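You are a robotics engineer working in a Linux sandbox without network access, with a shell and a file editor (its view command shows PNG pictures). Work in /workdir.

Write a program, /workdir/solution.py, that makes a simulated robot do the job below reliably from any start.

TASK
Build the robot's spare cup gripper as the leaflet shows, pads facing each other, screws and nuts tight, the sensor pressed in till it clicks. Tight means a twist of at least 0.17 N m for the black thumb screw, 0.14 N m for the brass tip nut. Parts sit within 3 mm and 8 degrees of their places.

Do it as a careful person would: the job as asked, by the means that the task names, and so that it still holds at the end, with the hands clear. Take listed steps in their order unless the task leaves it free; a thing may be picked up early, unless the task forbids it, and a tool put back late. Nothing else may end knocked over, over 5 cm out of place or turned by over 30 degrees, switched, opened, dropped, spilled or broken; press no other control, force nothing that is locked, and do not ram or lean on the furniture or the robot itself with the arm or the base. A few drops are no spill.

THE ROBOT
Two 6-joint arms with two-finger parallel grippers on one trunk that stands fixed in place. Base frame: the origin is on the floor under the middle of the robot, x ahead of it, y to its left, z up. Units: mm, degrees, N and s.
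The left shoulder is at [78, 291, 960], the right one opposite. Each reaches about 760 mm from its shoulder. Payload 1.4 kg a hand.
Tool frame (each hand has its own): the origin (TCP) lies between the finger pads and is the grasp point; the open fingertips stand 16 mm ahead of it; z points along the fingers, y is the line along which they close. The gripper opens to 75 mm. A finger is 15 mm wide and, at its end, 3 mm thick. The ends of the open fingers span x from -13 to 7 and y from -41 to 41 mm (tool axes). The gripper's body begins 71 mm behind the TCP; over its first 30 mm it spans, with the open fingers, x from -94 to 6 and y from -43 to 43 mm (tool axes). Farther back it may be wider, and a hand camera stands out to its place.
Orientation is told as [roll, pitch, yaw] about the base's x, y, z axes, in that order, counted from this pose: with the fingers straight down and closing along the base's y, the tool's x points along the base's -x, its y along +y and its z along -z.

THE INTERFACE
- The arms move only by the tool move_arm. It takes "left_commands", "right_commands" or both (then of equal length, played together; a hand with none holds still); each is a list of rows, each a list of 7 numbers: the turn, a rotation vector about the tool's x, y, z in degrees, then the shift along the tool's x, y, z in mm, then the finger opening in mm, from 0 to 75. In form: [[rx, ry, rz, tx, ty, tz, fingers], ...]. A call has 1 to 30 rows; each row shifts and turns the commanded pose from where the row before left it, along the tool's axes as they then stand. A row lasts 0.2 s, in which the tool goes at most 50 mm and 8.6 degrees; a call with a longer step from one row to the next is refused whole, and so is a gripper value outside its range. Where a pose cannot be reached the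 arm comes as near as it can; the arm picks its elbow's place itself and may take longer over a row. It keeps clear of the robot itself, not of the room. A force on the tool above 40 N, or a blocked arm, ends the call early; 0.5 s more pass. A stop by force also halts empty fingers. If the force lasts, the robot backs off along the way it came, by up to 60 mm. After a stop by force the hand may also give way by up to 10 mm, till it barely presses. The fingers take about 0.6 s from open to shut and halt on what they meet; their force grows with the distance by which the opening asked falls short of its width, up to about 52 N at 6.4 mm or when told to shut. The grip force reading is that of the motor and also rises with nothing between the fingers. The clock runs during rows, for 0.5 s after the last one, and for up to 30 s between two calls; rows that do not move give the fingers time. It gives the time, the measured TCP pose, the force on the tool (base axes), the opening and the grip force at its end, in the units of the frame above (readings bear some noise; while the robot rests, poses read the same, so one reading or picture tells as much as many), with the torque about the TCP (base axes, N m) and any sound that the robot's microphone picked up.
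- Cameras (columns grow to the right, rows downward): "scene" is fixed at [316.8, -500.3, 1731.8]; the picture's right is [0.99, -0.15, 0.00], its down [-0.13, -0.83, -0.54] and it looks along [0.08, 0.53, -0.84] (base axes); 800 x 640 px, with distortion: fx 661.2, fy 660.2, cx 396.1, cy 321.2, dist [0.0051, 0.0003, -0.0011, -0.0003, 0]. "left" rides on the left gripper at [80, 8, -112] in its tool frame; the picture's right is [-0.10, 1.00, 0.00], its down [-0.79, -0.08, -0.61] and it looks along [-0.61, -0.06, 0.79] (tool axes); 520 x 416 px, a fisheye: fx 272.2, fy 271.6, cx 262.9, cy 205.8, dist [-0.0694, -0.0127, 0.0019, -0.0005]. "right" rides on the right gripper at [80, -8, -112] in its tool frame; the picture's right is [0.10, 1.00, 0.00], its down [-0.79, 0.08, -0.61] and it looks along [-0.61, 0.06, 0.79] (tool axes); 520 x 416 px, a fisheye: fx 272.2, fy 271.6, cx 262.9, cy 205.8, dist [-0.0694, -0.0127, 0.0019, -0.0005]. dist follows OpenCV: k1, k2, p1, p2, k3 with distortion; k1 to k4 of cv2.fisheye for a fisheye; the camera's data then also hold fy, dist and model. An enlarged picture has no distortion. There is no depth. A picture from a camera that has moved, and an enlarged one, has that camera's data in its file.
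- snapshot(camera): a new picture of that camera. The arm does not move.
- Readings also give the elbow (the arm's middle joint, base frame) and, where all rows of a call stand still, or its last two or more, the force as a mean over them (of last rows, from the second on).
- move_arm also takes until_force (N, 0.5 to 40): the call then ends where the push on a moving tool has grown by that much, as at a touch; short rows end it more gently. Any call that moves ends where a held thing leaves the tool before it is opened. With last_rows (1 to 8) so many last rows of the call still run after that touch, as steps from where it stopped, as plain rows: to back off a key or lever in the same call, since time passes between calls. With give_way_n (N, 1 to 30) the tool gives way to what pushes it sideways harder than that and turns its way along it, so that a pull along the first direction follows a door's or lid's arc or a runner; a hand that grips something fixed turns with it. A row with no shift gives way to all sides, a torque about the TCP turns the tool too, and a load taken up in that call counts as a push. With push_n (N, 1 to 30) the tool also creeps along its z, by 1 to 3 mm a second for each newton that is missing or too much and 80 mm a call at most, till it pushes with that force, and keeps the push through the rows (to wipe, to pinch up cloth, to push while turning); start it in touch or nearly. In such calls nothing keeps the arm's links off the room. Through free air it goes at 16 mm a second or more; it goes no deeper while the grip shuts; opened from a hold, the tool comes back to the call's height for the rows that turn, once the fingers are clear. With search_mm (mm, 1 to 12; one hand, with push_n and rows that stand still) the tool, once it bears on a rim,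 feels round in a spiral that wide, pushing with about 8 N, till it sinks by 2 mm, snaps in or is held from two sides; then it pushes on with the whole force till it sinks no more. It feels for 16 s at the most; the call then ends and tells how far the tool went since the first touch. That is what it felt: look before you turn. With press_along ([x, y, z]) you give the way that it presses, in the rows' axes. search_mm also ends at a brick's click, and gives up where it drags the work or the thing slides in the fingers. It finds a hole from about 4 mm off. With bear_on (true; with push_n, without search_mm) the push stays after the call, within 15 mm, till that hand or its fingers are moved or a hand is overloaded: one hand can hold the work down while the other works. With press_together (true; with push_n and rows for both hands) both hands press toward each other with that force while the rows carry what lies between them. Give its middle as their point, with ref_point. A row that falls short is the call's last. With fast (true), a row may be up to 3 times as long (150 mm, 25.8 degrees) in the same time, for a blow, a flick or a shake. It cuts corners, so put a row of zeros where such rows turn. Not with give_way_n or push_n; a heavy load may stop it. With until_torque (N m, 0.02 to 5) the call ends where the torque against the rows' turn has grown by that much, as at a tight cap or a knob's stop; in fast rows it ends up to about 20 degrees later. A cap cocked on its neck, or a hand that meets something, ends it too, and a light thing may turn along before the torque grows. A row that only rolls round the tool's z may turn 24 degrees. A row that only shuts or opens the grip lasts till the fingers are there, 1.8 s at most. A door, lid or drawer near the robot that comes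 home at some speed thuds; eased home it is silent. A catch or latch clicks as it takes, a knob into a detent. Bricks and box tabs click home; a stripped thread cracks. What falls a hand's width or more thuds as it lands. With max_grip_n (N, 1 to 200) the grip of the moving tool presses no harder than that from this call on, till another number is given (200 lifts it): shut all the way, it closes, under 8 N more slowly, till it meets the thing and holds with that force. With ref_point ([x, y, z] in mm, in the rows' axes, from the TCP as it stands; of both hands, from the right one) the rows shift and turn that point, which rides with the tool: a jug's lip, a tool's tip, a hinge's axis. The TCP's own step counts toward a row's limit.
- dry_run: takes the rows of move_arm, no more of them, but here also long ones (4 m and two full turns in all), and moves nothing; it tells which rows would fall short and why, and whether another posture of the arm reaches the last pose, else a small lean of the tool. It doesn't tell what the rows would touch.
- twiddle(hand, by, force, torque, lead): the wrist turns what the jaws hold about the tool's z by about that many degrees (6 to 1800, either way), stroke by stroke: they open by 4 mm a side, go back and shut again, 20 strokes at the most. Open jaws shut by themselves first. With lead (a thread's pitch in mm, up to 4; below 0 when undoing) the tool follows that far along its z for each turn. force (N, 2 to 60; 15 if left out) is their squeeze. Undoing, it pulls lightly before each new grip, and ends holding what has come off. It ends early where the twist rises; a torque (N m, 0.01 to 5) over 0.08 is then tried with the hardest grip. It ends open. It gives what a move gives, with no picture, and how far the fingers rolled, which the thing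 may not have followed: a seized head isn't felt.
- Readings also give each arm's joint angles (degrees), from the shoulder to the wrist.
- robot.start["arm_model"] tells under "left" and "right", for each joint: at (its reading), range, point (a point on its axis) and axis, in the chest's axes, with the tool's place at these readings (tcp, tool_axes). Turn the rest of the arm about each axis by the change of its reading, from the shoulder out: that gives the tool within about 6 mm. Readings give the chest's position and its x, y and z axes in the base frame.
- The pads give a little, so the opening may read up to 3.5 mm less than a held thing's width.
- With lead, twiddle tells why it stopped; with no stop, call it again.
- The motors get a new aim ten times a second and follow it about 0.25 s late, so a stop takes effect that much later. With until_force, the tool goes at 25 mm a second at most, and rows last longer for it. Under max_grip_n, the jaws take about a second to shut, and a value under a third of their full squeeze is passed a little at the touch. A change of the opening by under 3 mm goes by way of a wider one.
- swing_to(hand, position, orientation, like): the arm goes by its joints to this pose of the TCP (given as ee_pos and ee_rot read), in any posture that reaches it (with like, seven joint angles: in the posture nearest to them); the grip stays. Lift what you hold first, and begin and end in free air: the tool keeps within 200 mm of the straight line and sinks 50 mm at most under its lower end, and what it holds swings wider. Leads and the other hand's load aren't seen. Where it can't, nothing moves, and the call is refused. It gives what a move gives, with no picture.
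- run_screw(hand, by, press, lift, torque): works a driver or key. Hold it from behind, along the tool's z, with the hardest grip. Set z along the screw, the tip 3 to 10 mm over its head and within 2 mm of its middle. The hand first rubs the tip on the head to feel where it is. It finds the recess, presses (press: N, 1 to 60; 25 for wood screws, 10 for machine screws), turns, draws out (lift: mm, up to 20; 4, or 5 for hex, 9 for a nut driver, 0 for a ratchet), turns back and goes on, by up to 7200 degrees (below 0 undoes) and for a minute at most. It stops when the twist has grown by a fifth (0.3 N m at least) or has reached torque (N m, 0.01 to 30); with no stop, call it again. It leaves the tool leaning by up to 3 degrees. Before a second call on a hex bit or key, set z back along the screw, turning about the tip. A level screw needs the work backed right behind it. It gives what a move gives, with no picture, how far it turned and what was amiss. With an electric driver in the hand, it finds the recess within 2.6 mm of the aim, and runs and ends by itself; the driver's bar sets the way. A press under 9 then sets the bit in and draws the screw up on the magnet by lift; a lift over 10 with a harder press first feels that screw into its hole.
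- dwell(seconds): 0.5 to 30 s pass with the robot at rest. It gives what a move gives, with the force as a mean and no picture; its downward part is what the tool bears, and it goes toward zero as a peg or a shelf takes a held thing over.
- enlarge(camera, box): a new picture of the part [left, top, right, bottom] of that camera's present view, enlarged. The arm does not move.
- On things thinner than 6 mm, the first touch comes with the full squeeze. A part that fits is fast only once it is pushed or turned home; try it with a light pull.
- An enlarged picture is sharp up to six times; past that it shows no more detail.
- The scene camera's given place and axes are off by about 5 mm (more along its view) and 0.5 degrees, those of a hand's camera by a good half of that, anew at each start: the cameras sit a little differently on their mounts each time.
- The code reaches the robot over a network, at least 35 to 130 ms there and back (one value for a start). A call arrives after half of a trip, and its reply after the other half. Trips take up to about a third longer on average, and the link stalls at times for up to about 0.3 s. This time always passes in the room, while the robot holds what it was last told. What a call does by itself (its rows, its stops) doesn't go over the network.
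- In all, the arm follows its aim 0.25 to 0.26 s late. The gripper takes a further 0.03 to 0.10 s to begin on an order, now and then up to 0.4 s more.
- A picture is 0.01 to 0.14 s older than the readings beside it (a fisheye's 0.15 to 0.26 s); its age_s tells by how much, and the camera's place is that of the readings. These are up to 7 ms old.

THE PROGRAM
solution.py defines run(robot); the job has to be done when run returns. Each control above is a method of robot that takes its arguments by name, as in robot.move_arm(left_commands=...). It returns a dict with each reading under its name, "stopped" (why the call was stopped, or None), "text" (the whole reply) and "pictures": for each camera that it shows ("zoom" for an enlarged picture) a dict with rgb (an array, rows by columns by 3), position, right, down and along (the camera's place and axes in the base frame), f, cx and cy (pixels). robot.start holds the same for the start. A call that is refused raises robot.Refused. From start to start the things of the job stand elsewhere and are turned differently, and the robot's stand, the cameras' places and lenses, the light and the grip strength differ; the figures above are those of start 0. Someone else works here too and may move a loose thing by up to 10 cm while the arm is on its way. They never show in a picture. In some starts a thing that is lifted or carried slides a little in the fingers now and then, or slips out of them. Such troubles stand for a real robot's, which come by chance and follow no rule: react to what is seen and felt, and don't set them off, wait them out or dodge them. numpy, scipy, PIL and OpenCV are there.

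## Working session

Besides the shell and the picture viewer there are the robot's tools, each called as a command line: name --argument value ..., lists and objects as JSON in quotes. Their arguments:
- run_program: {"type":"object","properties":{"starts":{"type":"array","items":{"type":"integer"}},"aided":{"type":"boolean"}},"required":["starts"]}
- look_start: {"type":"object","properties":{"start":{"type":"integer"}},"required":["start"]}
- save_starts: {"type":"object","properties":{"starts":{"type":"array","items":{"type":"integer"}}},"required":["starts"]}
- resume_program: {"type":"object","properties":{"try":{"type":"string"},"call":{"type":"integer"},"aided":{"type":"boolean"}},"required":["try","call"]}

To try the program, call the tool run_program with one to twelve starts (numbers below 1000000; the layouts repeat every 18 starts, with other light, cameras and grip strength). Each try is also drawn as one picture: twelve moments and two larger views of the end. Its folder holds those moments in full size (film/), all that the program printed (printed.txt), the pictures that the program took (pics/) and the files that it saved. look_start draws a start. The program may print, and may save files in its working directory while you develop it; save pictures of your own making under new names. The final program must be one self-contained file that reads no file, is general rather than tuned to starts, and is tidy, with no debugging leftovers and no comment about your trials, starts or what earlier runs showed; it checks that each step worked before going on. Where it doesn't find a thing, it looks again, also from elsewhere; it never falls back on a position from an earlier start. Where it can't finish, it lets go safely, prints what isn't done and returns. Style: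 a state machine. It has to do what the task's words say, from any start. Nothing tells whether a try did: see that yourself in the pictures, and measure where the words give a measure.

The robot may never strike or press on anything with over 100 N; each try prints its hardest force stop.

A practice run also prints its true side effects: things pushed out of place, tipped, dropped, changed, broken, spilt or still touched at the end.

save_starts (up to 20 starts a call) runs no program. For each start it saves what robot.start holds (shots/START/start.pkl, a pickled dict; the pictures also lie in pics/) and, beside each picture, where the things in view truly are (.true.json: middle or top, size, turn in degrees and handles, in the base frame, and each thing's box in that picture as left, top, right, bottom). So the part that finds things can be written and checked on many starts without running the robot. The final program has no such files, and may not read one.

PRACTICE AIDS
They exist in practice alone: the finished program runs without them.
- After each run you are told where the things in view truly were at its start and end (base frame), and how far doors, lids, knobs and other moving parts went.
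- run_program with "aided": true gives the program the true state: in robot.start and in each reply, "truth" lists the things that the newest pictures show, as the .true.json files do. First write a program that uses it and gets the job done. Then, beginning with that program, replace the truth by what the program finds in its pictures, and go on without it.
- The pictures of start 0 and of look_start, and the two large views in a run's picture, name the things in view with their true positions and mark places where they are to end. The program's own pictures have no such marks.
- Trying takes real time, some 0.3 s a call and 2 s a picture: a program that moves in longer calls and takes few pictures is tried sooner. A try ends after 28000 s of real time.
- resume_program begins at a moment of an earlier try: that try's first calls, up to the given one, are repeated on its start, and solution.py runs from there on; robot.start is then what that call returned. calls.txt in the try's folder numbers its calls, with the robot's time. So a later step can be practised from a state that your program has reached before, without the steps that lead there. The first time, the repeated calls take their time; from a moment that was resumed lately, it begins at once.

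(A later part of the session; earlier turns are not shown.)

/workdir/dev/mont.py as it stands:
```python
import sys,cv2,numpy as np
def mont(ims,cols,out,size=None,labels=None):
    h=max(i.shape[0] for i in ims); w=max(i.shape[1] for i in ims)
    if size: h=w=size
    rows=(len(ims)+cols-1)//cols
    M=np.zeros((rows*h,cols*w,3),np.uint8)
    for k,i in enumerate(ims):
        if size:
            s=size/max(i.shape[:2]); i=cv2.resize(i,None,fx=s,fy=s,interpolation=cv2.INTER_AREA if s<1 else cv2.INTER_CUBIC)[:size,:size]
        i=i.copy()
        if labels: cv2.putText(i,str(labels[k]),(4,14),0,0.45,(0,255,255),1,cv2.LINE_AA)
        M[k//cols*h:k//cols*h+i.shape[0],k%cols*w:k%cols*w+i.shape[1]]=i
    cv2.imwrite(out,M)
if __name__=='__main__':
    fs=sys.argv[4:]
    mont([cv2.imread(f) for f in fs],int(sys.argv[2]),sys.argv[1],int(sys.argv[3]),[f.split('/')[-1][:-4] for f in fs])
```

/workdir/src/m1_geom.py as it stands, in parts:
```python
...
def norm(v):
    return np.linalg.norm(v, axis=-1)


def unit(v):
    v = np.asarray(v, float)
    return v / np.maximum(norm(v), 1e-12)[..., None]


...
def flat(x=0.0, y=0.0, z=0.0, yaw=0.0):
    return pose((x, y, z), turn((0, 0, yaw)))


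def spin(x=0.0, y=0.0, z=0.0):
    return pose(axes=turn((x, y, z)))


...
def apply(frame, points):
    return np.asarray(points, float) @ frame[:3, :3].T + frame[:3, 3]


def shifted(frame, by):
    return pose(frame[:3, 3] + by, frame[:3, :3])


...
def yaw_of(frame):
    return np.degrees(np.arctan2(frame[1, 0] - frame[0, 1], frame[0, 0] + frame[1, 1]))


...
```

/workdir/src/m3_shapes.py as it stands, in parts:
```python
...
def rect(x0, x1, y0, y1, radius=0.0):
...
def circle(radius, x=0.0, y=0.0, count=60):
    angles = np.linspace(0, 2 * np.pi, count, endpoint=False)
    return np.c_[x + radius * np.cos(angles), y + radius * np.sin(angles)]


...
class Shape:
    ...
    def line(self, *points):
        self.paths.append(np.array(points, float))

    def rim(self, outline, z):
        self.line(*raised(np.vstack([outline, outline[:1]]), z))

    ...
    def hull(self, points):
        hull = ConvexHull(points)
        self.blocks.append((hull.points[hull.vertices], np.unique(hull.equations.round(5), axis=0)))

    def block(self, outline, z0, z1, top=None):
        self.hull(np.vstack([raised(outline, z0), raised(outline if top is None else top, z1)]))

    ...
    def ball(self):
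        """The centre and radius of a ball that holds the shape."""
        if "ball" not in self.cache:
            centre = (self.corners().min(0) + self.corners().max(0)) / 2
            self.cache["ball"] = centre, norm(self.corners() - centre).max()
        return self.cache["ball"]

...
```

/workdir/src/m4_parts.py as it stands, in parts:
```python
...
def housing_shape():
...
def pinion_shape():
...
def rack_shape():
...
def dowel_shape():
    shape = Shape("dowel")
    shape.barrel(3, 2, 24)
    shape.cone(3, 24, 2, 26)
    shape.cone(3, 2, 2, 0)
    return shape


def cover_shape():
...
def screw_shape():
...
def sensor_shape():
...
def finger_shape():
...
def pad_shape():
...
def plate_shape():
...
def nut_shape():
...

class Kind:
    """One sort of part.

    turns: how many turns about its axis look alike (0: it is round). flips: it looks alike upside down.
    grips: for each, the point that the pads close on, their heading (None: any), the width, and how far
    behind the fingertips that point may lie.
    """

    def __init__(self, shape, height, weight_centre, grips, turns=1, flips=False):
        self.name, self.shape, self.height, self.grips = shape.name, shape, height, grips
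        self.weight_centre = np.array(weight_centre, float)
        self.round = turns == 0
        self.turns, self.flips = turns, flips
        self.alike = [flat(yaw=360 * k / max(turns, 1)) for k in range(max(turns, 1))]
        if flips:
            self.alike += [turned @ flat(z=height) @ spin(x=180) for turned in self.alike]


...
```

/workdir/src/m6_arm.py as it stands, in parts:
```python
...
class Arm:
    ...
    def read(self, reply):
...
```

run_program --starts '[92,93,94,96,99,100,104,105,107]'

```text
start 92: the program ran to its end; ended at 13 s after 30 calls; force stops 0; side effects: none; picture: runs/011_start92/film.png
truly, at the start (base frame, mm): brass pinion middle [458.0, 36.0, 745.0], turned -81.0 degrees; blue cover middle [347.0, 199.0, 755.0], turned -93.0 degrees; jaw rack middle [450.0, 146.0, 786.0], turned -19.0 degrees; steel dowel middle [379.0, -346.0, 759.0], turned -89.0 degrees; white finger middle [538.0, -400.0, 768.0], turned 123.0 degrees; orange pad middle [590.0, -277.0, 762.0], turned -109.0 degrees; grey tip plate middle [562.0, 101.0, 744.0], turned 94.0 degrees; jaw rack middle [653.0, 196.0, 786.0], turned 165.0 degrees; steel dowel middle [380.0, -396.0, 759.0], turned -89.0 degrees; white finger middle [391.0, -224.0, 768.0], turned 179.0 degrees; orange pad middle [617.0, -217.0, 762.0], turned -60.0 degrees; grey tip plate middle [382.0, 38.0, 744.0], turned 142.0 degrees; cup sensor middle [530.0, -305.0, 750.0], turned 153.0 degrees; black thumb screw middle [517.0, -415.0, 758.0], turned -157.0 degrees; brass tip nut middle [525.0, -464.0, 747.0], turned 2.0 degrees; black thumb screw middle [571.0, -96.0, 758.0], turned 166.0 degrees
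truly, at the end (base frame, mm): brass pinion middle [458.0, 36.0, 745.0], turned -81.0 degrees; blue cover middle [347.0, 199.0, 755.0], turned -93.0 degrees; jaw rack middle [450.0, 146.0, 786.0], turned -19.0 degrees; steel dowel middle [379.0, -346.0, 759.0], turned -89.0 degrees; white finger middle [538.0, -400.0, 768.0], turned 123.0 degrees; orange pad middle [590.0, -277.0, 762.0], turned -109.0 degrees; grey tip plate middle [562.0, 101.0, 744.0], turned 94.0 degrees; jaw rack middle [653.0, 196.0, 786.0], turned 165.0 degrees; steel dowel middle [380.0, -396.0, 759.0], turned -89.0 degrees; white finger middle [391.0, -224.0, 768.0], turned 179.0 degrees; orange pad middle [617.0, -217.0, 762.0], turned -60.0 degrees; grey tip plate middle [382.0, 38.0, 744.0], turned 142.0 degrees; cup sensor middle [530.0, -305.0, 750.0], turned 153.0 degrees; black thumb screw middle [517.0, -415.0, 758.0], turned -157.0 degrees; brass tip nut middle [525.0, -464.0, 747.0], turned 2.0 degrees; black thumb screw middle [571.0, -96.0, 758.0], turned 166.0 degrees

start 93: the program ran to its end; ended at 12 s after 30 calls; force stops 0; side effects: none; picture: runs/011_start93/film.png
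truly, at the start (base frame, mm): brass pinion middle [587.0, -91.0, 745.0], turned -15.0 degrees; blue cover middle [681.0, 322.0, 755.0], turned -143.0 degrees; jaw rack middle [732.0, 49.0, 786.0], turned 117.0 degrees; steel dowel middle [305.0, -38.0, 759.0], turned -132.0 degrees; white finger middle [671.0, 158.0, 768.0], turned 168.0 degrees; orange pad middle [350.0, 39.0, 762.0], turned 167.0 degrees; grey tip plate middle [406.0, 23.0, 744.0], turned -180.0 degrees; jaw rack middle [575.0, 194.0, 786.0], turned 148.0 degrees; steel dowel middle [271.0, -74.0, 759.0], turned -132.0 degrees; white finger middle [420.0, -236.0, 768.0], turned -67.0 degrees; orange pad middle [436.0, -104.0, 762.0], turned -38.0 degrees; grey tip plate middle [537.0, -122.0, 744.0], turned -13.0 degrees; cup sensor middle [402.0, -153.0, 750.0], turned -36.0 degrees; black thumb screw middle [495.0, 125.0, 758.0], turned -146.0 degrees; brass tip nut middle [433.0, -315.0, 747.0], turned -44.0 degrees; black thumb screw middle [466.0, -145.0, 758.0], turned 87.0 degrees
truly, at the end (base frame, mm): brass pinion middle [587.0, -91.0, 745.0], turned -15.0 degrees; blue cover middle [681.0, 322.0, 755.0], turned -143.0 degrees; jaw rack middle [732.0, 49.0, 786.0], turned 117.0 degrees; steel dowel middle [305.0, -38.0, 759.0], turned -132.0 degrees; white finger middle [671.0, 158.0, 768.0], turned 168.0 degrees; orange pad middle [350.0, 39.0, 762.0], turned 167.0 degrees; grey tip plate middle [406.0, 23.0, 744.0], turned -180.0 degrees; jaw rack middle [575.0, 194.0, 786.0], turned 148.0 degrees; steel dowel middle [271.0, -74.0, 759.0], turned -132.0 degrees; white finger middle [420.0, -236.0, 768.0], turned -67.0 degrees; orange pad middle [436.0, -104.0, 762.0], turned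 -38.0 degrees; grey tip plate middle [537.0, -122.0, 744.0], turned -13.0 degrees; cup sensor middle [402.0, -153.0, 750.0], turned -36.0 degrees; black thumb screw middle [495.0, 125.0, 758.0], turned -146.0 degrees; brass tip nut middle [433.0, -315.0, 747.0], turned -44.0 degrees; black thumb screw middle [466.0, -145.0, 758.0], turned 87.0 degrees

start 94: the program ran to its end; ended at 17 s after 30 calls; force stops 0; side effects: none; picture: runs/011_start94/film.png
truly, at the start (base frame, mm): brass pinion middle [591.0, 427.0, 745.0], turned 164.0 degrees; blue cover middle [457.0, 537.0, 755.0], turned -99.0 degrees; jaw rack middle [593.0, 512.0, 786.0], turned -103.0 degrees; steel dowel middle [380.0, 3.0, 759.0], turned -90.0 degrees; white finger middle [357.0, 289.0, 768.0], turned -136.0 degrees; orange pad middle [396.0, -288.0, 762.0], turned 46.0 degrees; grey tip plate middle [449.0, 344.0, 744.0], turned 113.0 degrees; jaw rack middle [559.0, 321.0, 786.0], turned -42.0 degrees; steel dowel middle [380.0, -47.0, 759.0], turned -90.0 degrees; white finger middle [337.0, 152.0, 768.0], turned 38.0 degrees; orange pad middle [595.0, 53.0, 762.0], turned -14.0 degrees; grey tip plate middle [574.0, -33.0, 744.0], turned -64.0 degrees; cup sensor middle [559.0, -171.0, 750.0], turned -90.0 degrees; black thumb screw middle [400.0, 128.0, 758.0], turned 144.0 degrees; brass tip nut middle [557.0, -303.0, 747.0], turned -154.0 degrees; black thumb screw middle [670.0, -134.0, 758.0], turned -169.0 degrees
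truly, at the end (base frame, mm): brass pinion middle [591.0, 427.0, 745.0], turned 164.0 degrees; blue cover middle [457.0, 537.0, 755.0], turned -99.0 degrees; jaw rack middle [593.0, 512.0, 786.0], turned -103.0 degrees; steel dowel middle [380.0, 3.0, 759.0], turned -90.0 degrees; white finger middle [357.0, 289.0, 768.0], turned -136.0 degrees; orange pad middle [396.0, -288.0, 762.0], turned 46.0 degrees; grey tip plate middle [449.0, 344.0, 744.0], turned 113.0 degrees; jaw rack middle [559.0, 321.0, 786.0], turned -42.0 degrees; steel dowel middle [380.0, -47.0, 759.0], turned -90.0 degrees; white finger middle [337.0, 152.0, 768.0], turned 38.0 degrees; orange pad middle [595.0, 53.0, 762.0], turned -14.0 degrees; grey tip plate middle [574.0, -33.0, 744.0], turned -64.0 degrees; cup sensor middle [559.0, -171.0, 750.0], turned -90.0 degrees; black thumb screw middle [400.0, 128.0, 758.0], turned 144.0 degrees; brass tip nut middle [557.0, -303.0, 747.0], turned -154.0 degrees; black thumb screw middle [670.0, -134.0, 758.0], turned -169.0 degrees

start 96: the program ran to its end; ended at 15 s after 29 calls; force stops 0; side effects: none; picture: runs/011_start96/film.png
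truly, at the start (base frame, mm): brass pinion middle [381.0, 57.0, 745.0], turned 77.0 degrees; blue cover middle [432.0, 418.0, 755.0], turned -68.0 degrees; jaw rack middle [477.0, 235.0, 786.0], turned 14.0 degrees; steel dowel middle [365.0, -83.0, 759.0], turned -88.0 degrees; white finger middle [563.0, -290.0, 768.0], turned -176.0 degrees; orange pad middle [582.0, -15.0, 762.0], turned -3.0 degrees; grey tip plate middle [598.0, 213.0, 744.0], turned -19.0 degrees; jaw rack middle [318.0, 279.0, 786.0], turned 93.0 degrees; steel dowel middle [367.0, -133.0, 759.0], turned -88.0 degrees; white finger middle [608.0, -205.0, 768.0], turned -45.0 degrees; orange pad middle [353.0, -367.0, 762.0], turned 33.0 degrees; grey tip plate middle [351.0, 11.0, 744.0], turned 50.0 degrees; cup sensor middle [301.0, -131.0, 750.0], turned -98.0 degrees; black thumb screw middle [604.0, 89.0, 758.0], turned -67.0 degrees; brass tip nut middle [501.0, -40.0, 747.0], turned -147.0 degrees; black thumb screw middle [326.0, 145.0, 758.0], turned 19.0 degrees
truly, at the end (base frame, mm): brass pinion middle [381.0, 57.0, 745.0], turned 77.0 degrees; blue cover middle [432.0, 418.0, 755.0], turned -68.0 degrees; jaw rack middle [477.0, 235.0, 786.0], turned 14.0 degrees; steel dowel middle [365.0, -83.0, 759.0], turned -88.0 degrees; white finger middle [563.0, -290.0, 768.0], turned -176.0 degrees; orange pad middle [582.0, -15.0, 762.0], turned -3.0 degrees; grey tip plate middle [598.0, 213.0, 744.0], turned -19.0 degrees; jaw rack middle [318.0, 279.0, 786.0], turned 93.0 degrees; steel dowel middle [367.0, -133.0, 759.0], turned -88.0 degrees; white finger middle [608.0, -205.0, 768.0], turned -45.0 degrees; orange pad middle [353.0, -367.0, 762.0], turned 33.0 degrees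; grey tip plate middle [351.0, 11.0, 744.0], turned 50.0 degrees; cup sensor middle [301.0, -131.0, 750.0], turned -98.0 degrees; black thumb screw middle [604.0, 89.0, 758.0], turned -67.0 degrees; brass tip nut middle [501.0, -40.0, 747.0], turned -147.0 degrees; black thumb screw middle [326.0, 145.0, 758.0], turned 19.0 degrees

start 99: the program ran to its end; ended at 15 s after 35 calls; force stops 0; side effects: none; picture: runs/011_start99/film.png
truly, at the start (base frame, mm): brass pinion middle [422.0, 52.0, 745.0], turned 18.0 degrees; blue cover middle [434.0, 460.0, 755.0], turned -93.0 degrees; jaw rack middle [600.0, 372.0, 786.0], turned -132.0 degrees; steel dowel middle [436.0, -69.0, 759.0], turned -89.0 degrees; white finger middle [692.0, -129.0, 768.0], turned -100.0 degrees; orange pad middle [400.0, 168.0, 762.0], turned 91.0 degrees; grey tip plate middle [418.0, 263.0, 744.0], turned -135.0 degrees; jaw rack middle [637.0, 508.0, 786.0], turned 157.0 degrees; steel dowel middle [436.0, -119.0, 759.0], turned -89.0 degrees; white finger middle [607.0, -182.0, 768.0], turned 168.0 degrees; orange pad middle [568.0, -179.0, 747.0], turned -103.0 degrees; grey tip plate middle [615.0, -50.0, 744.0], turned 100.0 degrees; cup sensor middle [468.0, 12.0, 750.0], turned -179.0 degrees; black thumb screw middle [677.0, -314.0, 758.0], turned -157.0 degrees; brass tip nut middle [487.0, -337.0, 747.0], turned 151.0 degrees; black thumb screw middle [400.0, -247.0, 758.0], turned 84.0 degrees
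truly, at the end (base frame, mm): brass pinion middle [422.0, 52.0, 745.0], turned 18.0 degrees; blue cover middle [434.0, 460.0, 755.0], turned -93.0 degrees; jaw rack middle [600.0, 372.0, 786.0], turned -132.0 degrees; steel dowel middle [436.0, -69.0, 759.0], turned -89.0 degrees; white finger middle [692.0, -129.0, 768.0], turned -100.0 degrees; orange pad middle [400.0, 168.0, 762.0], turned 91.0 degrees; grey tip plate middle [418.0, 263.0, 744.0], turned -135.0 degrees; jaw rack middle [637.0, 508.0, 786.0], turned 157.0 degrees; steel dowel middle [436.0, -119.0, 759.0], turned -89.0 degrees; white finger middle [607.0, -182.0, 768.0], turned 168.0 degrees; orange pad middle [568.0, -179.0, 747.0], turned -103.0 degrees; grey tip plate middle [615.0, -50.0, 744.0], turned 100.0 degrees; cup sensor middle [468.0, 12.0, 750.0], turned -179.0 degrees; black thumb screw middle [677.0, -314.0, 758.0], turned -157.0 degrees; brass tip nut middle [487.0, -337.0, 747.0], turned 151.0 degrees; black thumb screw middle [400.0, -247.0, 758.0], turned 84.0 degrees

start 100: the program ran to its end; ended at 9 s after 6 calls; force stops 0; side effects: none; picture: runs/011_start100/film.png
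truly, at the start (base frame, mm): brass pinion middle [480.0, 108.0, 745.0], turned 166.0 degrees; blue cover middle [375.0, 10.0, 755.0], turned -93.0 degrees; jaw rack middle [501.0, -15.0, 786.0], turned -99.0 degrees; steel dowel middle [343.0, -381.0, 759.0], turned -81.0 degrees; white finger middle [352.0, -301.0, 768.0], turned -29.0 degrees; orange pad middle [517.0, -682.0, 762.0], turned 24.0 degrees; grey tip plate middle [365.0, -245.0, 744.0], turned -92.0 degrees; jaw rack middle [642.0, 168.0, 786.0], turned -98.0 degrees; steel dowel middle [351.0, -430.0, 759.0], turned -81.0 degrees; white finger middle [411.0, -707.0, 768.0], turned -1.0 degrees; orange pad middle [605.0, -537.0, 762.0], turned -118.0 degrees; grey tip plate middle [586.0, -149.0, 744.0], turned 178.0 degrees; cup sensor middle [590.0, -251.0, 750.0], turned 69.0 degrees; black thumb screw middle [328.0, -180.0, 758.0], turned 103.0 degrees; brass tip nut middle [530.0, -545.0, 747.0], turned -9.0 degrees; black thumb screw middle [515.0, -427.0, 758.0], turned -95.0 degrees
truly, at the end (base frame, mm): blue cover middle [375.0, 10.0, 755.0], turned -93.0 degrees; jaw rack middle [501.0, -15.0, 786.0], turned -99.0 degrees; steel dowel middle [343.0, -381.0, 759.0], turned -81.0 degrees; white finger middle [352.0, -301.0, 768.0], turned -29.0 degrees; orange pad middle [517.0, -682.0, 762.0], turned 24.0 degrees; grey tip plate middle [365.0, -245.0, 744.0], turned -92.0 degrees; jaw rack middle [642.0, 168.0, 786.0], turned -98.0 degrees; steel dowel middle [351.0, -430.0, 759.0], turned -81.0 degrees; white finger middle [411.0, -707.0, 768.0], turned -1.0 degrees; orange pad middle [605.0, -537.0, 762.0], turned -118.0 degrees; grey tip plate middle [586.0, -149.0, 744.0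], turned 178.0 degrees; cup sensor middle [590.0, -251.0, 750.0], turned 69.0 degrees; black thumb screw middle [328.0, -180.0, 758.0], turned 103.0 degrees; brass tip nut middle [530.0, -545.0, 747.0], turned -9.0 degrees; black thumb screw middle [515.0, -427.0, 758.0], turned -95.0 degrees; brass tip nut middle [398.0, -660.0, 747.0], turned -41.0 degrees
no housing

start 104: the program ran to its end; ended at 14 s after 31 calls; force stops 0; side effects: none; picture: runs/011_start104/film.png
truly, at the start (base frame, mm): brass pinion middle [375.0, 558.0, 745.0], turned 25.0 degrees; blue cover middle [40.0, 576.0, 755.0], turned -51.0 degrees; jaw rack middle [152.0, 675.0, 786.0], turned -91.0 degrees; steel dowel middle [326.0, 227.0, 759.0], turned -41.0 degrees; white finger middle [200.0, 363.0, 768.0], turned 106.0 degrees; orange pad middle [569.0, 255.0, 762.0], turned 23.0 degrees; grey tip plate middle [499.0, 416.0, 744.0], turned 36.0 degrees; jaw rack middle [345.0, 603.0, 786.0], turned 45.0 degrees; steel dowel middle [364.0, 194.0, 759.0], turned -41.0 degrees; white finger middle [495.0, 259.0, 768.0], turned -36.0 degrees; orange pad middle [598.0, 210.0, 762.0], turned -143.0 degrees; grey tip plate middle [263.0, 336.0, 744.0], turned 22.0 degrees; cup sensor middle [559.0, 404.0, 750.0], turned 53.0 degrees; black thumb screw middle [585.0, 320.0, 758.0], turned -54.0 degrees; brass tip nut middle [484.0, 361.0, 747.0], turned -48.0 degrees; black thumb screw middle [651.0, 338.0, 758.0], turned 101.0 degrees
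truly, at the end (base frame, mm): brass pinion middle [375.0, 558.0, 745.0], turned 25.0 degrees; blue cover middle [40.0, 576.0, 755.0], turned -51.0 degrees; jaw rack middle [152.0, 675.0, 786.0], turned -91.0 degrees; steel dowel middle [326.0, 227.0, 759.0], turned -41.0 degrees; white finger middle [200.0, 363.0, 768.0], turned 106.0 degrees; orange pad middle [569.0, 255.0, 762.0], turned 23.0 degrees; grey tip plate middle [499.0, 416.0, 744.0], turned 36.0 degrees; jaw rack middle [345.0, 603.0, 786.0], turned 45.0 degrees; steel dowel middle [364.0, 194.0, 759.0], turned -41.0 degrees; white finger middle [495.0, 259.0, 768.0], turned -36.0 degrees; orange pad middle [598.0, 210.0, 762.0], turned -143.0 degrees; grey tip plate middle [263.0, 336.0, 744.0], turned 22.0 degrees; cup sensor middle [559.0, 404.0, 750.0], turned 53.0 degrees; black thumb screw middle [585.0, 320.0, 758.0], turned -54.0 degrees; brass tip nut middle [484.0, 361.0, 747.0], turned -48.0 degrees; black thumb screw middle [651.0, 338.0, 758.0], turned 101.0 degrees

start 105: the program ran to its end; ended at 15 s after 32 calls; force stops 0; side effects: none; picture: runs/011_start105/film.png
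truly, at the start (base frame, mm): brass pinion middle [567.0, 134.0, 745.0], turned 22.0 degrees; blue cover middle [391.0, 436.0, 755.0], turned -109.0 degrees; jaw rack middle [547.0, 352.0, 786.0], turned 49.0 degrees; steel dowel middle [349.0, -12.0, 759.0], turned -80.0 degrees; white finger middle [466.0, -362.0, 768.0], turned 146.0 degrees; orange pad middle [616.0, 84.0, 762.0], turned 75.0 degrees; grey tip plate middle [571.0, -24.0, 744.0], turned 22.0 degrees; jaw rack middle [598.0, 503.0, 786.0], turned 154.0 degrees; steel dowel middle [358.0, -62.0, 759.0], turned -80.0 degrees; white finger middle [516.0, -99.0, 768.0], turned -148.0 degrees; orange pad middle [570.0, 34.0, 762.0], turned -165.0 degrees; grey tip plate middle [344.0, 155.0, 744.0], turned 39.0 degrees; cup sensor middle [375.0, 66.0, 750.0], turned -147.0 degrees; black thumb screw middle [317.0, 280.0, 758.0], turned -70.0 degrees; brass tip nut middle [491.0, -281.0, 747.0], turned -138.0 degrees; black thumb screw middle [368.0, 255.0, 758.0], turned 47.0 degrees
truly, at the end (base frame, mm): brass pinion middle [567.0, 134.0, 745.0], turned 22.0 degrees; blue cover middle [391.0, 436.0, 755.0], turned -109.0 degrees; jaw rack middle [547.0, 352.0, 786.0], turned 49.0 degrees; steel dowel middle [349.0, -12.0, 759.0], turned -80.0 degrees; white finger middle [466.0, -362.0, 768.0], turned 146.0 degrees; orange pad middle [616.0, 84.0, 762.0], turned 75.0 degrees; grey tip plate middle [571.0, -24.0, 744.0], turned 22.0 degrees; jaw rack middle [598.0, 503.0, 786.0], turned 154.0 degrees; steel dowel middle [358.0, -62.0, 759.0], turned -80.0 degrees; white finger middle [516.0, -99.0, 768.0], turned -148.0 degrees; orange pad middle [570.0, 34.0, 762.0], turned -165.0 degrees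; grey tip plate middle [344.0, 155.0, 744.0], turned 39.0 degrees; cup sensor middle [375.0, 66.0, 750.0], turned -147.0 degrees; black thumb screw middle [317.0, 280.0, 758.0], turned -70.0 degrees; brass tip nut middle [491.0, -281.0, 747.0], turned -138.0 degrees; black thumb screw middle [368.0, 255.0, 758.0], turned 47.0 degrees

start 107: the program ran to its end; ended at 14 s after 32 calls; force stops 0; side effects: none; picture: runs/011_start107/film.png
truly, at the start (base frame, mm): brass pinion middle [500.0, 291.0, 745.0], turned -54.0 degrees; blue cover middle [424.0, 412.0, 755.0], turned -92.0 degrees; jaw rack middle [359.0, 432.0, 786.0], turned -91.0 degrees; steel dowel middle [476.0, 13.0, 759.0], turned -93.0 degrees; white finger middle [385.0, 187.0, 768.0], turned -141.0 degrees; orange pad middle [578.0, -264.0, 762.0], turned -136.0 degrees; grey tip plate middle [357.0, 304.0, 744.0], turned 129.0 degrees; jaw rack middle [586.0, 310.0, 786.0], turned 158.0 degrees; steel dowel middle [473.0, -37.0, 759.0], turned -93.0 degrees; white finger middle [612.0, 111.0, 768.0], turned 32.0 degrees; orange pad middle [526.0, -263.0, 762.0], turned 69.0 degrees; grey tip plate middle [548.0, 384.0, 744.0], turned 65.0 degrees; cup sensor middle [390.0, -208.0, 750.0], turned 87.0 degrees; black thumb screw middle [623.0, 235.0, 758.0], turned -76.0 degrees; brass tip nut middle [638.0, -180.0, 747.0], turned 111.0 degrees; black thumb screw middle [641.0, -111.0, 758.0], turned 11.0 degrees
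truly, at the end (base frame, mm): brass pinion middle [500.0, 291.0, 745.0], turned -54.0 degrees; blue cover middle [424.0, 412.0, 755.0], turned -92.0 degrees; jaw rack middle [359.0, 432.0, 786.0], turned -91.0 degrees; steel dowel middle [476.0, 13.0, 759.0], turned -93.0 degrees; white finger middle [385.0, 187.0, 768.0], turned -141.0 degrees; orange pad middle [578.0, -264.0, 762.0], turned -136.0 degrees; grey tip plate middle [357.0, 304.0, 744.0], turned 129.0 degrees; jaw rack middle [586.0, 310.0, 786.0], turned 158.0 degrees; steel dowel middle [473.0, -37.0, 759.0], turned -93.0 degrees; white finger middle [612.0, 111.0, 768.0], turned 32.0 degrees; orange pad middle [526.0, -263.0, 762.0], turned 69.0 degrees; grey tip plate middle [548.0, 384.0, 744.0], turned 65.0 degrees; cup sensor middle [390.0, -208.0, 750.0], turned 87.0 degrees; black thumb screw middle [623.0, 235.0, 758.0], turned -76.0 degrees; brass tip nut middle [638.0, -180.0, 747.0], turned 111.0 degrees; black thumb screw middle [641.0, -111.0, 758.0], turned 11.0 degrees
```

```bash
cd /workdir && ls runs/011_start100/pics; cat runs/011_start100/log.txt | cut -c1-200; cat > dev/t0.py <<'E'
from util import *
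import m7_cell
ims=[];labs=[]
for r in sorted(glob.glob('runs/011_*')):
    if os.path.exists(r+'/data.pkl'):
        d=pickle.load(open(r+'/data.pkl','rb')); ims.append(np.ascontiguousarray(d['views'][0]['pic']['rgb'][:,:,::-1])); print(r,d['housing'][:3,3],round(yaw_of(d['housing'])),d['eye'][:3,3])
    else: ims.append(cv2.imread(sorted(glob.glob(r+'/pics/*zoom*.png'))[0]))
    labs.append(r[9:])
mont(ims,3,'view/m.png',540,labs)
E
OMP_NUM_THREADS=1 python dev/t0.py
```

```text
000_left.json
000_left.png
000_right.json
000_right.png
000_scene.json
000_scene.png
004_zoom.json
004_zoom.png
005_zoom.json
005_zoom.png
006_zoom.json
006_zoom.png
007_zoom.json
007_zoom.png
   1    4.2   l 18 swing<park [190.6 431.3 991.7] F [1.1 1.  1.2] T [0.   0.03 0.01] op 75.0 0.0  
   2    6.6   r 9 swing<park [ 193.  -432.9  991.8] F [ 1.2 -0.5  0.8] T [0.04 0.04 0.04] op 75.0 0.1  
   4    6.6    fit housing find_housing<<module> [('s', 4)] score 0.30 n 191 d [12.58  0.07  1.42  0.14 -0.41  0.21] 0.09s
   5    6.6    fit housing find_housing<<module> [('s', 5)] score 0.04 n 349 d [11.65 13.19 -0.36 -0.05 -0.47  0.6 ] 0.13s
   6    6.6    fit housing find_housing<<module> [('s', 6)] score 0.20 n 700 d [-7.48  9.06 -1.37  0.03 -0.01 -0.68] 0.10s
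runs/011_start104 [308.75 434.54 810.  ] 135 [ 444.47 -457.15 1660.66]
runs/011_start105 [492.59 146.27 810.  ] 91 [ 201.73  714.89 1628.54]
runs/011_start107 [527.2  148.44 810.  ] 90 [ 431.   -516.   1716.02]
runs/011_start92 [ 474.48 -105.6   810.  ] 90 [  19.49  362.08 1692.07]
runs/011_start93 [554.72  22.62 810.  ] 45 [ 597.99  902.16 1459.64]
runs/011_start94 [483.61 201.24 810.  ] 90 [  85.63  978.26 1414.05]
runs/011_start96 [483.35  98.29 810.  ] 90 [  59.72  703.2  1599.21]
runs/011_start99 [540.56 152.84 810.  ] 90 [  37.58 -330.87 1753.34]
```

View /workdir/view/m.png

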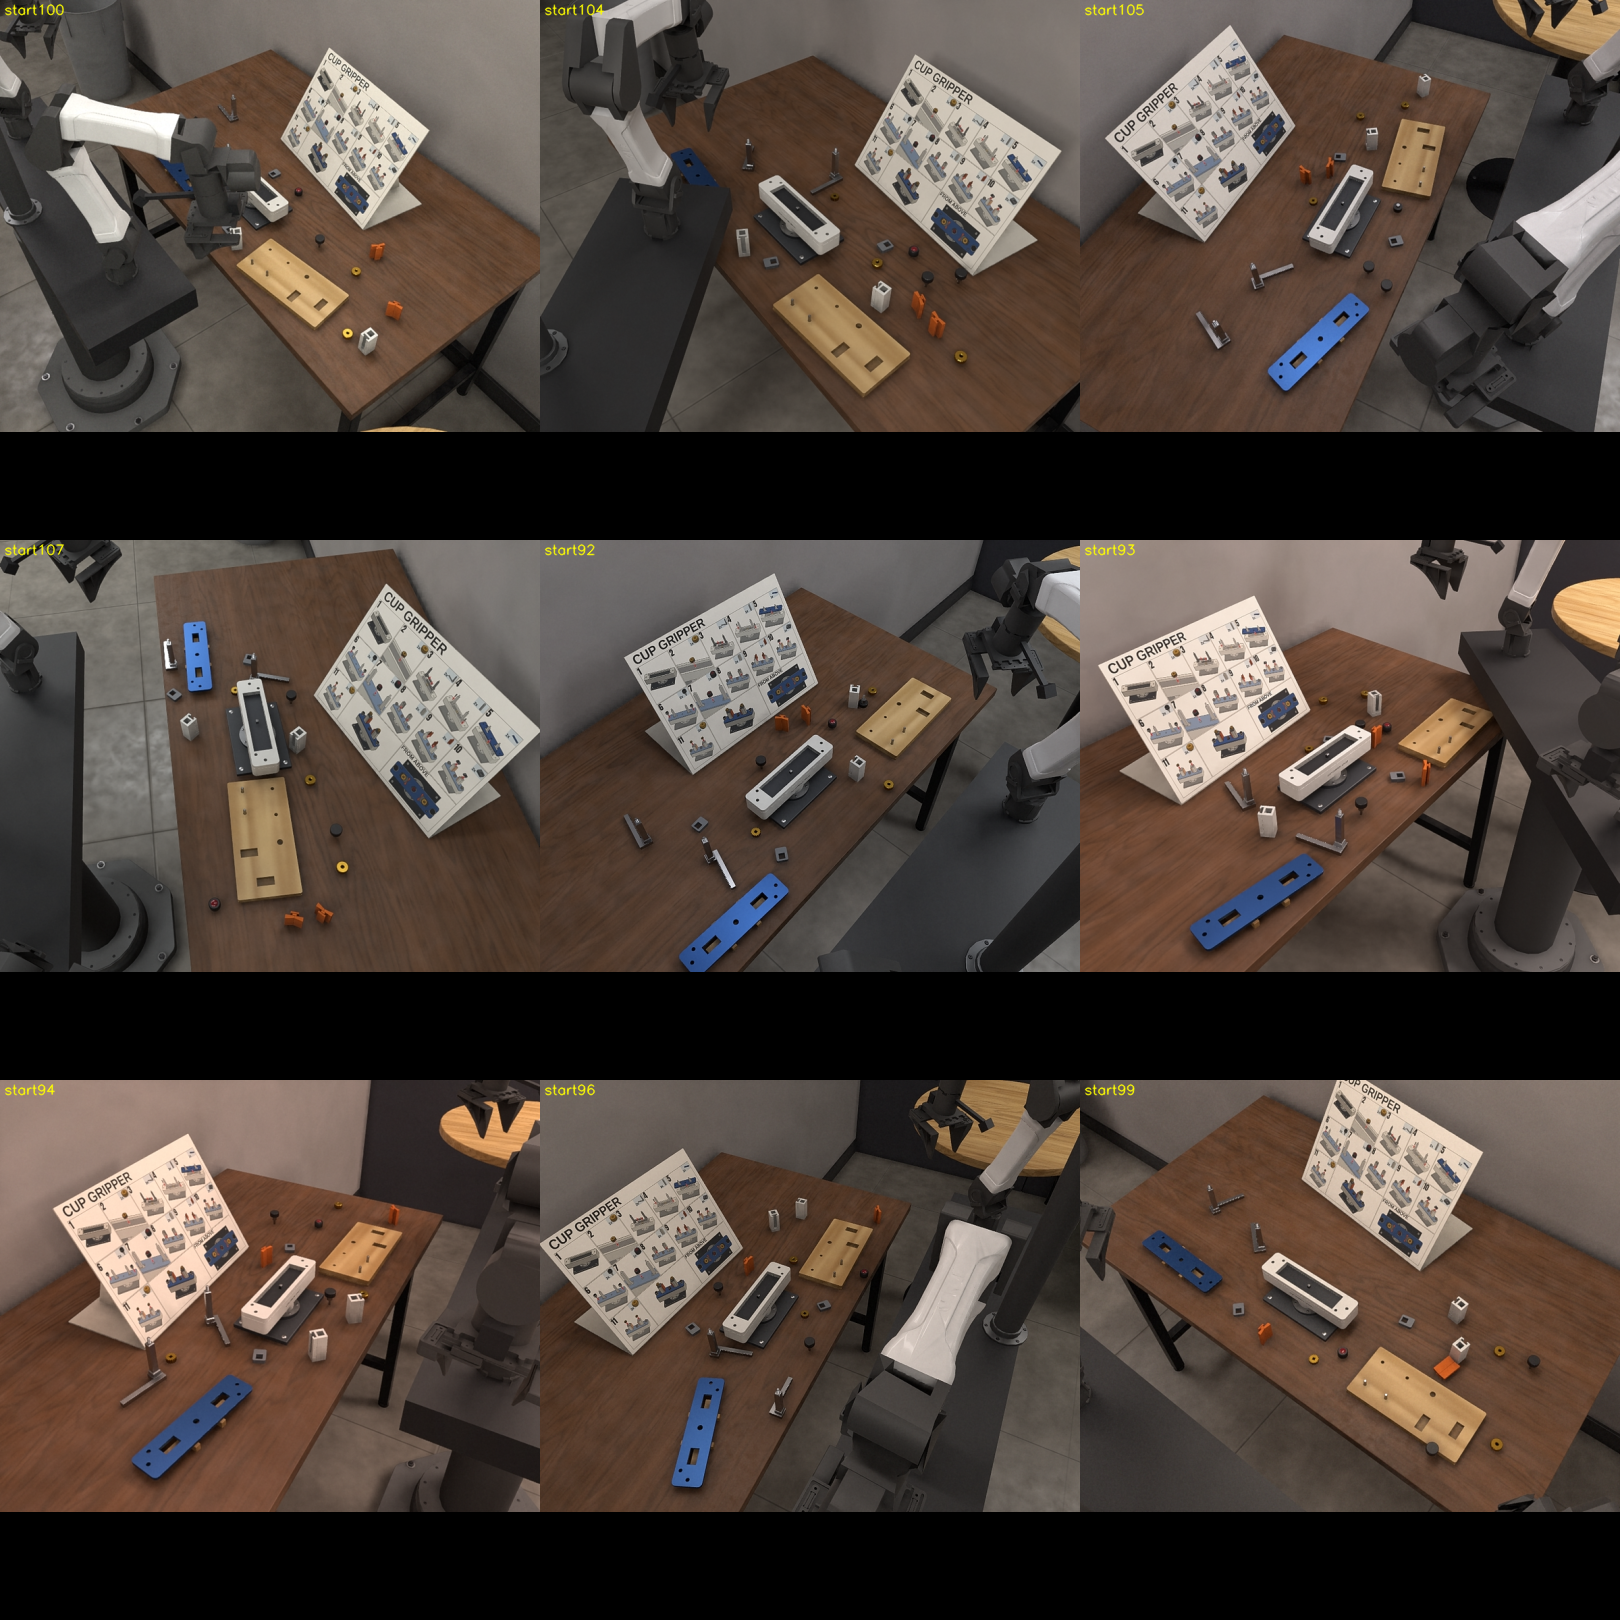

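```bash
cd /workdir && python - <<'E'
import re
s=open('src/m4_parts.py').read()
i=s.index('class Kind:')
s=s[:i]+'''def board_shape():
    shape, outer = Shape("board"), rect(-125, 125, -60, 60, 3)
    shape.block(outer, 0, 16)
    shape.rim(outer, 0)
    for outline in [outer] + BOARD_HOLES:
        shape.rim(outline, 16)
    return shape


def cradle_shape():
    shape = Shape("cradle")
    shape.block(rect(-100, 100, -8, 8), -12, -0.5)
    for x in (-30, 30):
        shape.block(rect(x - 5, x + 5, -34, 34), -12, -0.5)
    return shape


def leaflet_shape():
    shape = Shape("leaflet")
    face = [(-211, 0, 2), (211, 0, 2), (211, -151.5, 264), (-211, -151.5, 264)]
    shape.line(*face, face[0])
    shape.hull(face + [(x, y - 5, z - 2) for x, y, z in face])
    shape.block(rect(-211, 211, -190, -5), 0, 2)
    return shape


class Kind:
    """One sort of part.

    colour: its hue against the table's, how far that may stray, and its darkest and lightest tone.
    turns: how many turns about its axis look alike (0: it is round). flips: it looks alike upside down.
    grips: for each, the point that the pads close on, their heading, the width, and how far behind
    the fingertips that point may lie.
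    """

    def __init__(self, shape, count, weight_centre, colour, grips, turns=1, flips=False):
        self.name, self.shape, self.count, self.colour, self.grips = shape.name, shape, count, colour, grips
        self.weight_centre = np.array(weight_centre, float)
        self.height = shape.corners()[:, 2].max()
        self.round = turns == 0
        self.turns = turns
        self.alike = [flat(yaw=yaw) for yaw in np.arange(0, 360, 360 / (turns or 24))]
        if flips:
            self.alike += [turned @ flat(z=self.height) @ spin(x=180) for turned in self.alike]
        self.alike = np.array(self.alike)

    @functools.cached_property
    def rests(self):
        """The poses in which it can lie on a level face, centred over the origin, each with its angle of tipping."""
        corners, rests = self.shape.corners(), []
        for down in np.vstack([-UP, UP, np.unique(ConvexHull(corners).equations[:, :3].round(3), axis=0)]):
            down = unit((norm(down[:2]), 0, down[2]) if self.round or self.turns > 2 else down)
            axis = np.cross(down, -UP)
            frame = spin(*unit(axis if norm(axis) > 1e-6 else (0, 1, 0)) * np.degrees(np.arccos(-down[2])))
            points, weight = apply(frame, corners), apply(frame, self.weight_centre)
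            floor = points[:, 2].min()
            foot = cv2.convexHull(points[points[:, 2] < floor + 0.6, :2].astype(np.float32))
            tipping = np.degrees(np.arctan2(cv2.pointPolygonTest(foot, tuple(weight[:2]), True), weight[2] - floor))
            if tipping > 4 and all((self.alike[:, :3, :3] @ rest[2, :3] @ down).min() > -0.99 for rest, _ in rests):
                rests.append((shifted(frame, -np.r_[apply(frame, self.shape.ball()[0])[:2], floor]), tipping))
        return rests

    def yaws(self, rest, pitch):
        """The turns of a resting part about the vertical that differ from one another."""
        if abs(rest[2, 2]) < 0.99:
            return np.arange(0, 360, pitch)
        return np.arange(0, 360 / self.turns if self.turns else 1, pitch)

    def nearest(self, frame, other):
        """Of the poses that look like frame, the one that is turned least from the other."""
        choices = frame @ self.alike
        best = choices[np.argmax(np.einsum("nij,ij->n", choices[:, :3, :3], other[:3, :3]))]
        return best @ flat(yaw=yaw_of(inv(best) @ other)) if self.round else best


DOWEL_HOLES = [(100, 30), (50, 30)]
BOARD_HOLES = ([circle(3.5, *spot) for spot in DOWEL_HOLES + [(100, -32), (40, -32)]] + [circle(5.5, -20, -32)]
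               + [rect(x - 8.2, x + 8.2, y - 16.5, y + 16.5) for x, y in ((-35, 30), (-95, 5))])
BRASS, ORANGE, BLUE, WOOD = (92, 25, -9, 9), (55, 25, -9, 9), (222, 20, -9, 9), (105, 35, 0.3, 9)
STEEL, WHITE, GREY, BLACK = (217, 45, -9, 9), (217, 45, -0.1, 9), (217, 45, -0.8, 1), (250, 80, -9, 0.35)

HOUSING, CRADLE, LEAFLET = housing_shape(), cradle_shape(), leaflet_shape()
BOARD = Kind(board_shape(), 1, (0, 0, 8), WOOD, [])
PINION = Kind(pinion_shape(), 1, (0, 0, 4.5), BRASS,
              [((0, 0, 5.5), heading, 20, (3.5, 2)) for heading in (0, 22.5, 45, 67.5)], turns=4, flips=True)
RACK = Kind(rack_shape(), 2, (12.5, 5, 23.5), STEEL, [((0, 0, z), heading, 12, (9,)) for z in (68, 45) for heading in (0, 90)])
DOWEL = Kind(dowel_shape(), 2, (0, 0, 13), STEEL, [((0, 0, 21), 0, 6, (6, 3, 0, -2))], turns=0, flips=True)
COVER = Kind(cover_shape(), 1, (0, 0, 3), BLUE, [((x, 0, 3.5), 0, 56, (6, 3, 1.5, 0)) for x in (0, 12, 24)], turns=2)
SCREW = Kind(screw_shape(), 2, (0, 0, 25), BLACK, [((0, 0, 30.5), 0, 24, (7, 3))], turns=0)
SENSOR = Kind(sensor_shape(), 1, (0, 0, 11.5), BLACK, [((0, 0, 12), 0, 22, (6, 4))], turns=0)
FINGER = Kind(finger_shape(), 2, (3, 0, 27), WHITE,
              [((3.5, 0, z), heading, width, (9, 5)) for z in (44, 28, 12) for heading, width in ((0, 24), (90, 27))])
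PAD = Kind(pad_shape(), 2, (0.5, 0, 22.5), ORANGE, [((3.7, 0, 34), 0, 32, (9, 4, 0))], flips=True)
PLATE = Kind(plate_shape(), 2, (6.5, 0, 4.5), GREY,
             [((5, 0, 4.5), heading, width, (2.5, 1)) for heading, width in ((0, 24), (90, 30))], flips=True)
NUT = Kind(nut_shape(), 2, (0, 0, 7.5), BRASS, [((0, 0, 9), 0, 22, (6, 4, 2))], turns=0)
KINDS = [PINION, RACK, DOWEL, COVER, SCREW, SENSOR, FINGER, PAD, PLATE, NUT]
'''
open('src/m4_parts.py','w').write(s)
E
cat > dev/t1.py <<'E'
from util import *
from m4_parts import *
for k in KINDS+[BOARD]:
    t=time.time(); print(k.name,k.height,[(tuple(np.round(r[2,:3],2).tolist()),round(a)) for r,a in k.rests],round(time.time()-t,2))
E
OMP_NUM_THREADS=1 python dev/t1.py
```

```text
pinion 9.0 [((0.0, 0.0, 1.0), 62), ((-1.0, 0.0, 0.0), 21)] 0.0
jaw rack 93.0 [((0.0, 0.0, 1.0), 30), ((1.0, 0.01, -0.07), 26), ((-0.0, -0.98, -0.18), 55), ((-0.26, 0.96, -0.06), 27)] 0.0
dowel 26.0 [((0.0, 0.0, 1.0), 9), ((-1.0, 0.0, 0.0), 30)] 0.01
cover 6.0 [((0.0, 0.0, 1.0), 84), ((-0.0, 0.0, -1.0), 84), ((0.0, 1.0, 0.0), 6)] 0.0
thumb screw 36.0 [((0.0, 0.0, 1.0), 6), ((-0.0, 0.0, -1.0), 44), ((-0.94, 0.0, 0.35), 17)] 0.01
sensor 19.0 [((0.0, 0.0, 1.0), 22), ((-0.0, 0.0, -1.0), 52), ((-1.0, 0.0, 0.0), 17), ((-0.84, 0.0, -0.55), 6), ((-0.62, 0.0, 0.78), 14)] 0.01
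finger 56.0 [((0.0, 0.0, 1.0), 24), ((-0.0, 0.0, -1.0), 22), ((1.0, 0.0, 0.0), 43), ((0.0, 1.0, 0.0), 47), ((0.0, -1.0, 0.0), 47), ((-1.0, 0.0, 0.0), 40)] 0.0
pad 45.0 [((1.0, 0.0, 0.0), 44), ((0.11, 0.0, 0.99), 14), ((-1.0, 0.0, 0.0), 67)] 0.0
tip plate 9.0 [((0.0, 0.0, 1.0), 69), ((1.0, 0.0, 0.0), 15), ((0.0, 1.0, 0.0), 21), ((-1.0, 0.0, 0.0), 18)] 0.0
tip nut 13.7 [((0.0, 0.0, 1.0), 47), ((-0.0, 0.0, -1.0), 58), ((-1.0, 0.0, 0.0), 17), ((-0.85, 0.0, 0.53), 11)] 0.01
board 16.0 [((0.0, 0.0, 1.0), 82), ((-0.0, 0.0, -1.0), 82), ((0.0, 1.0, 0.0), 8), ((0.0, -1.0, 0.0), 8)] 0.0
```

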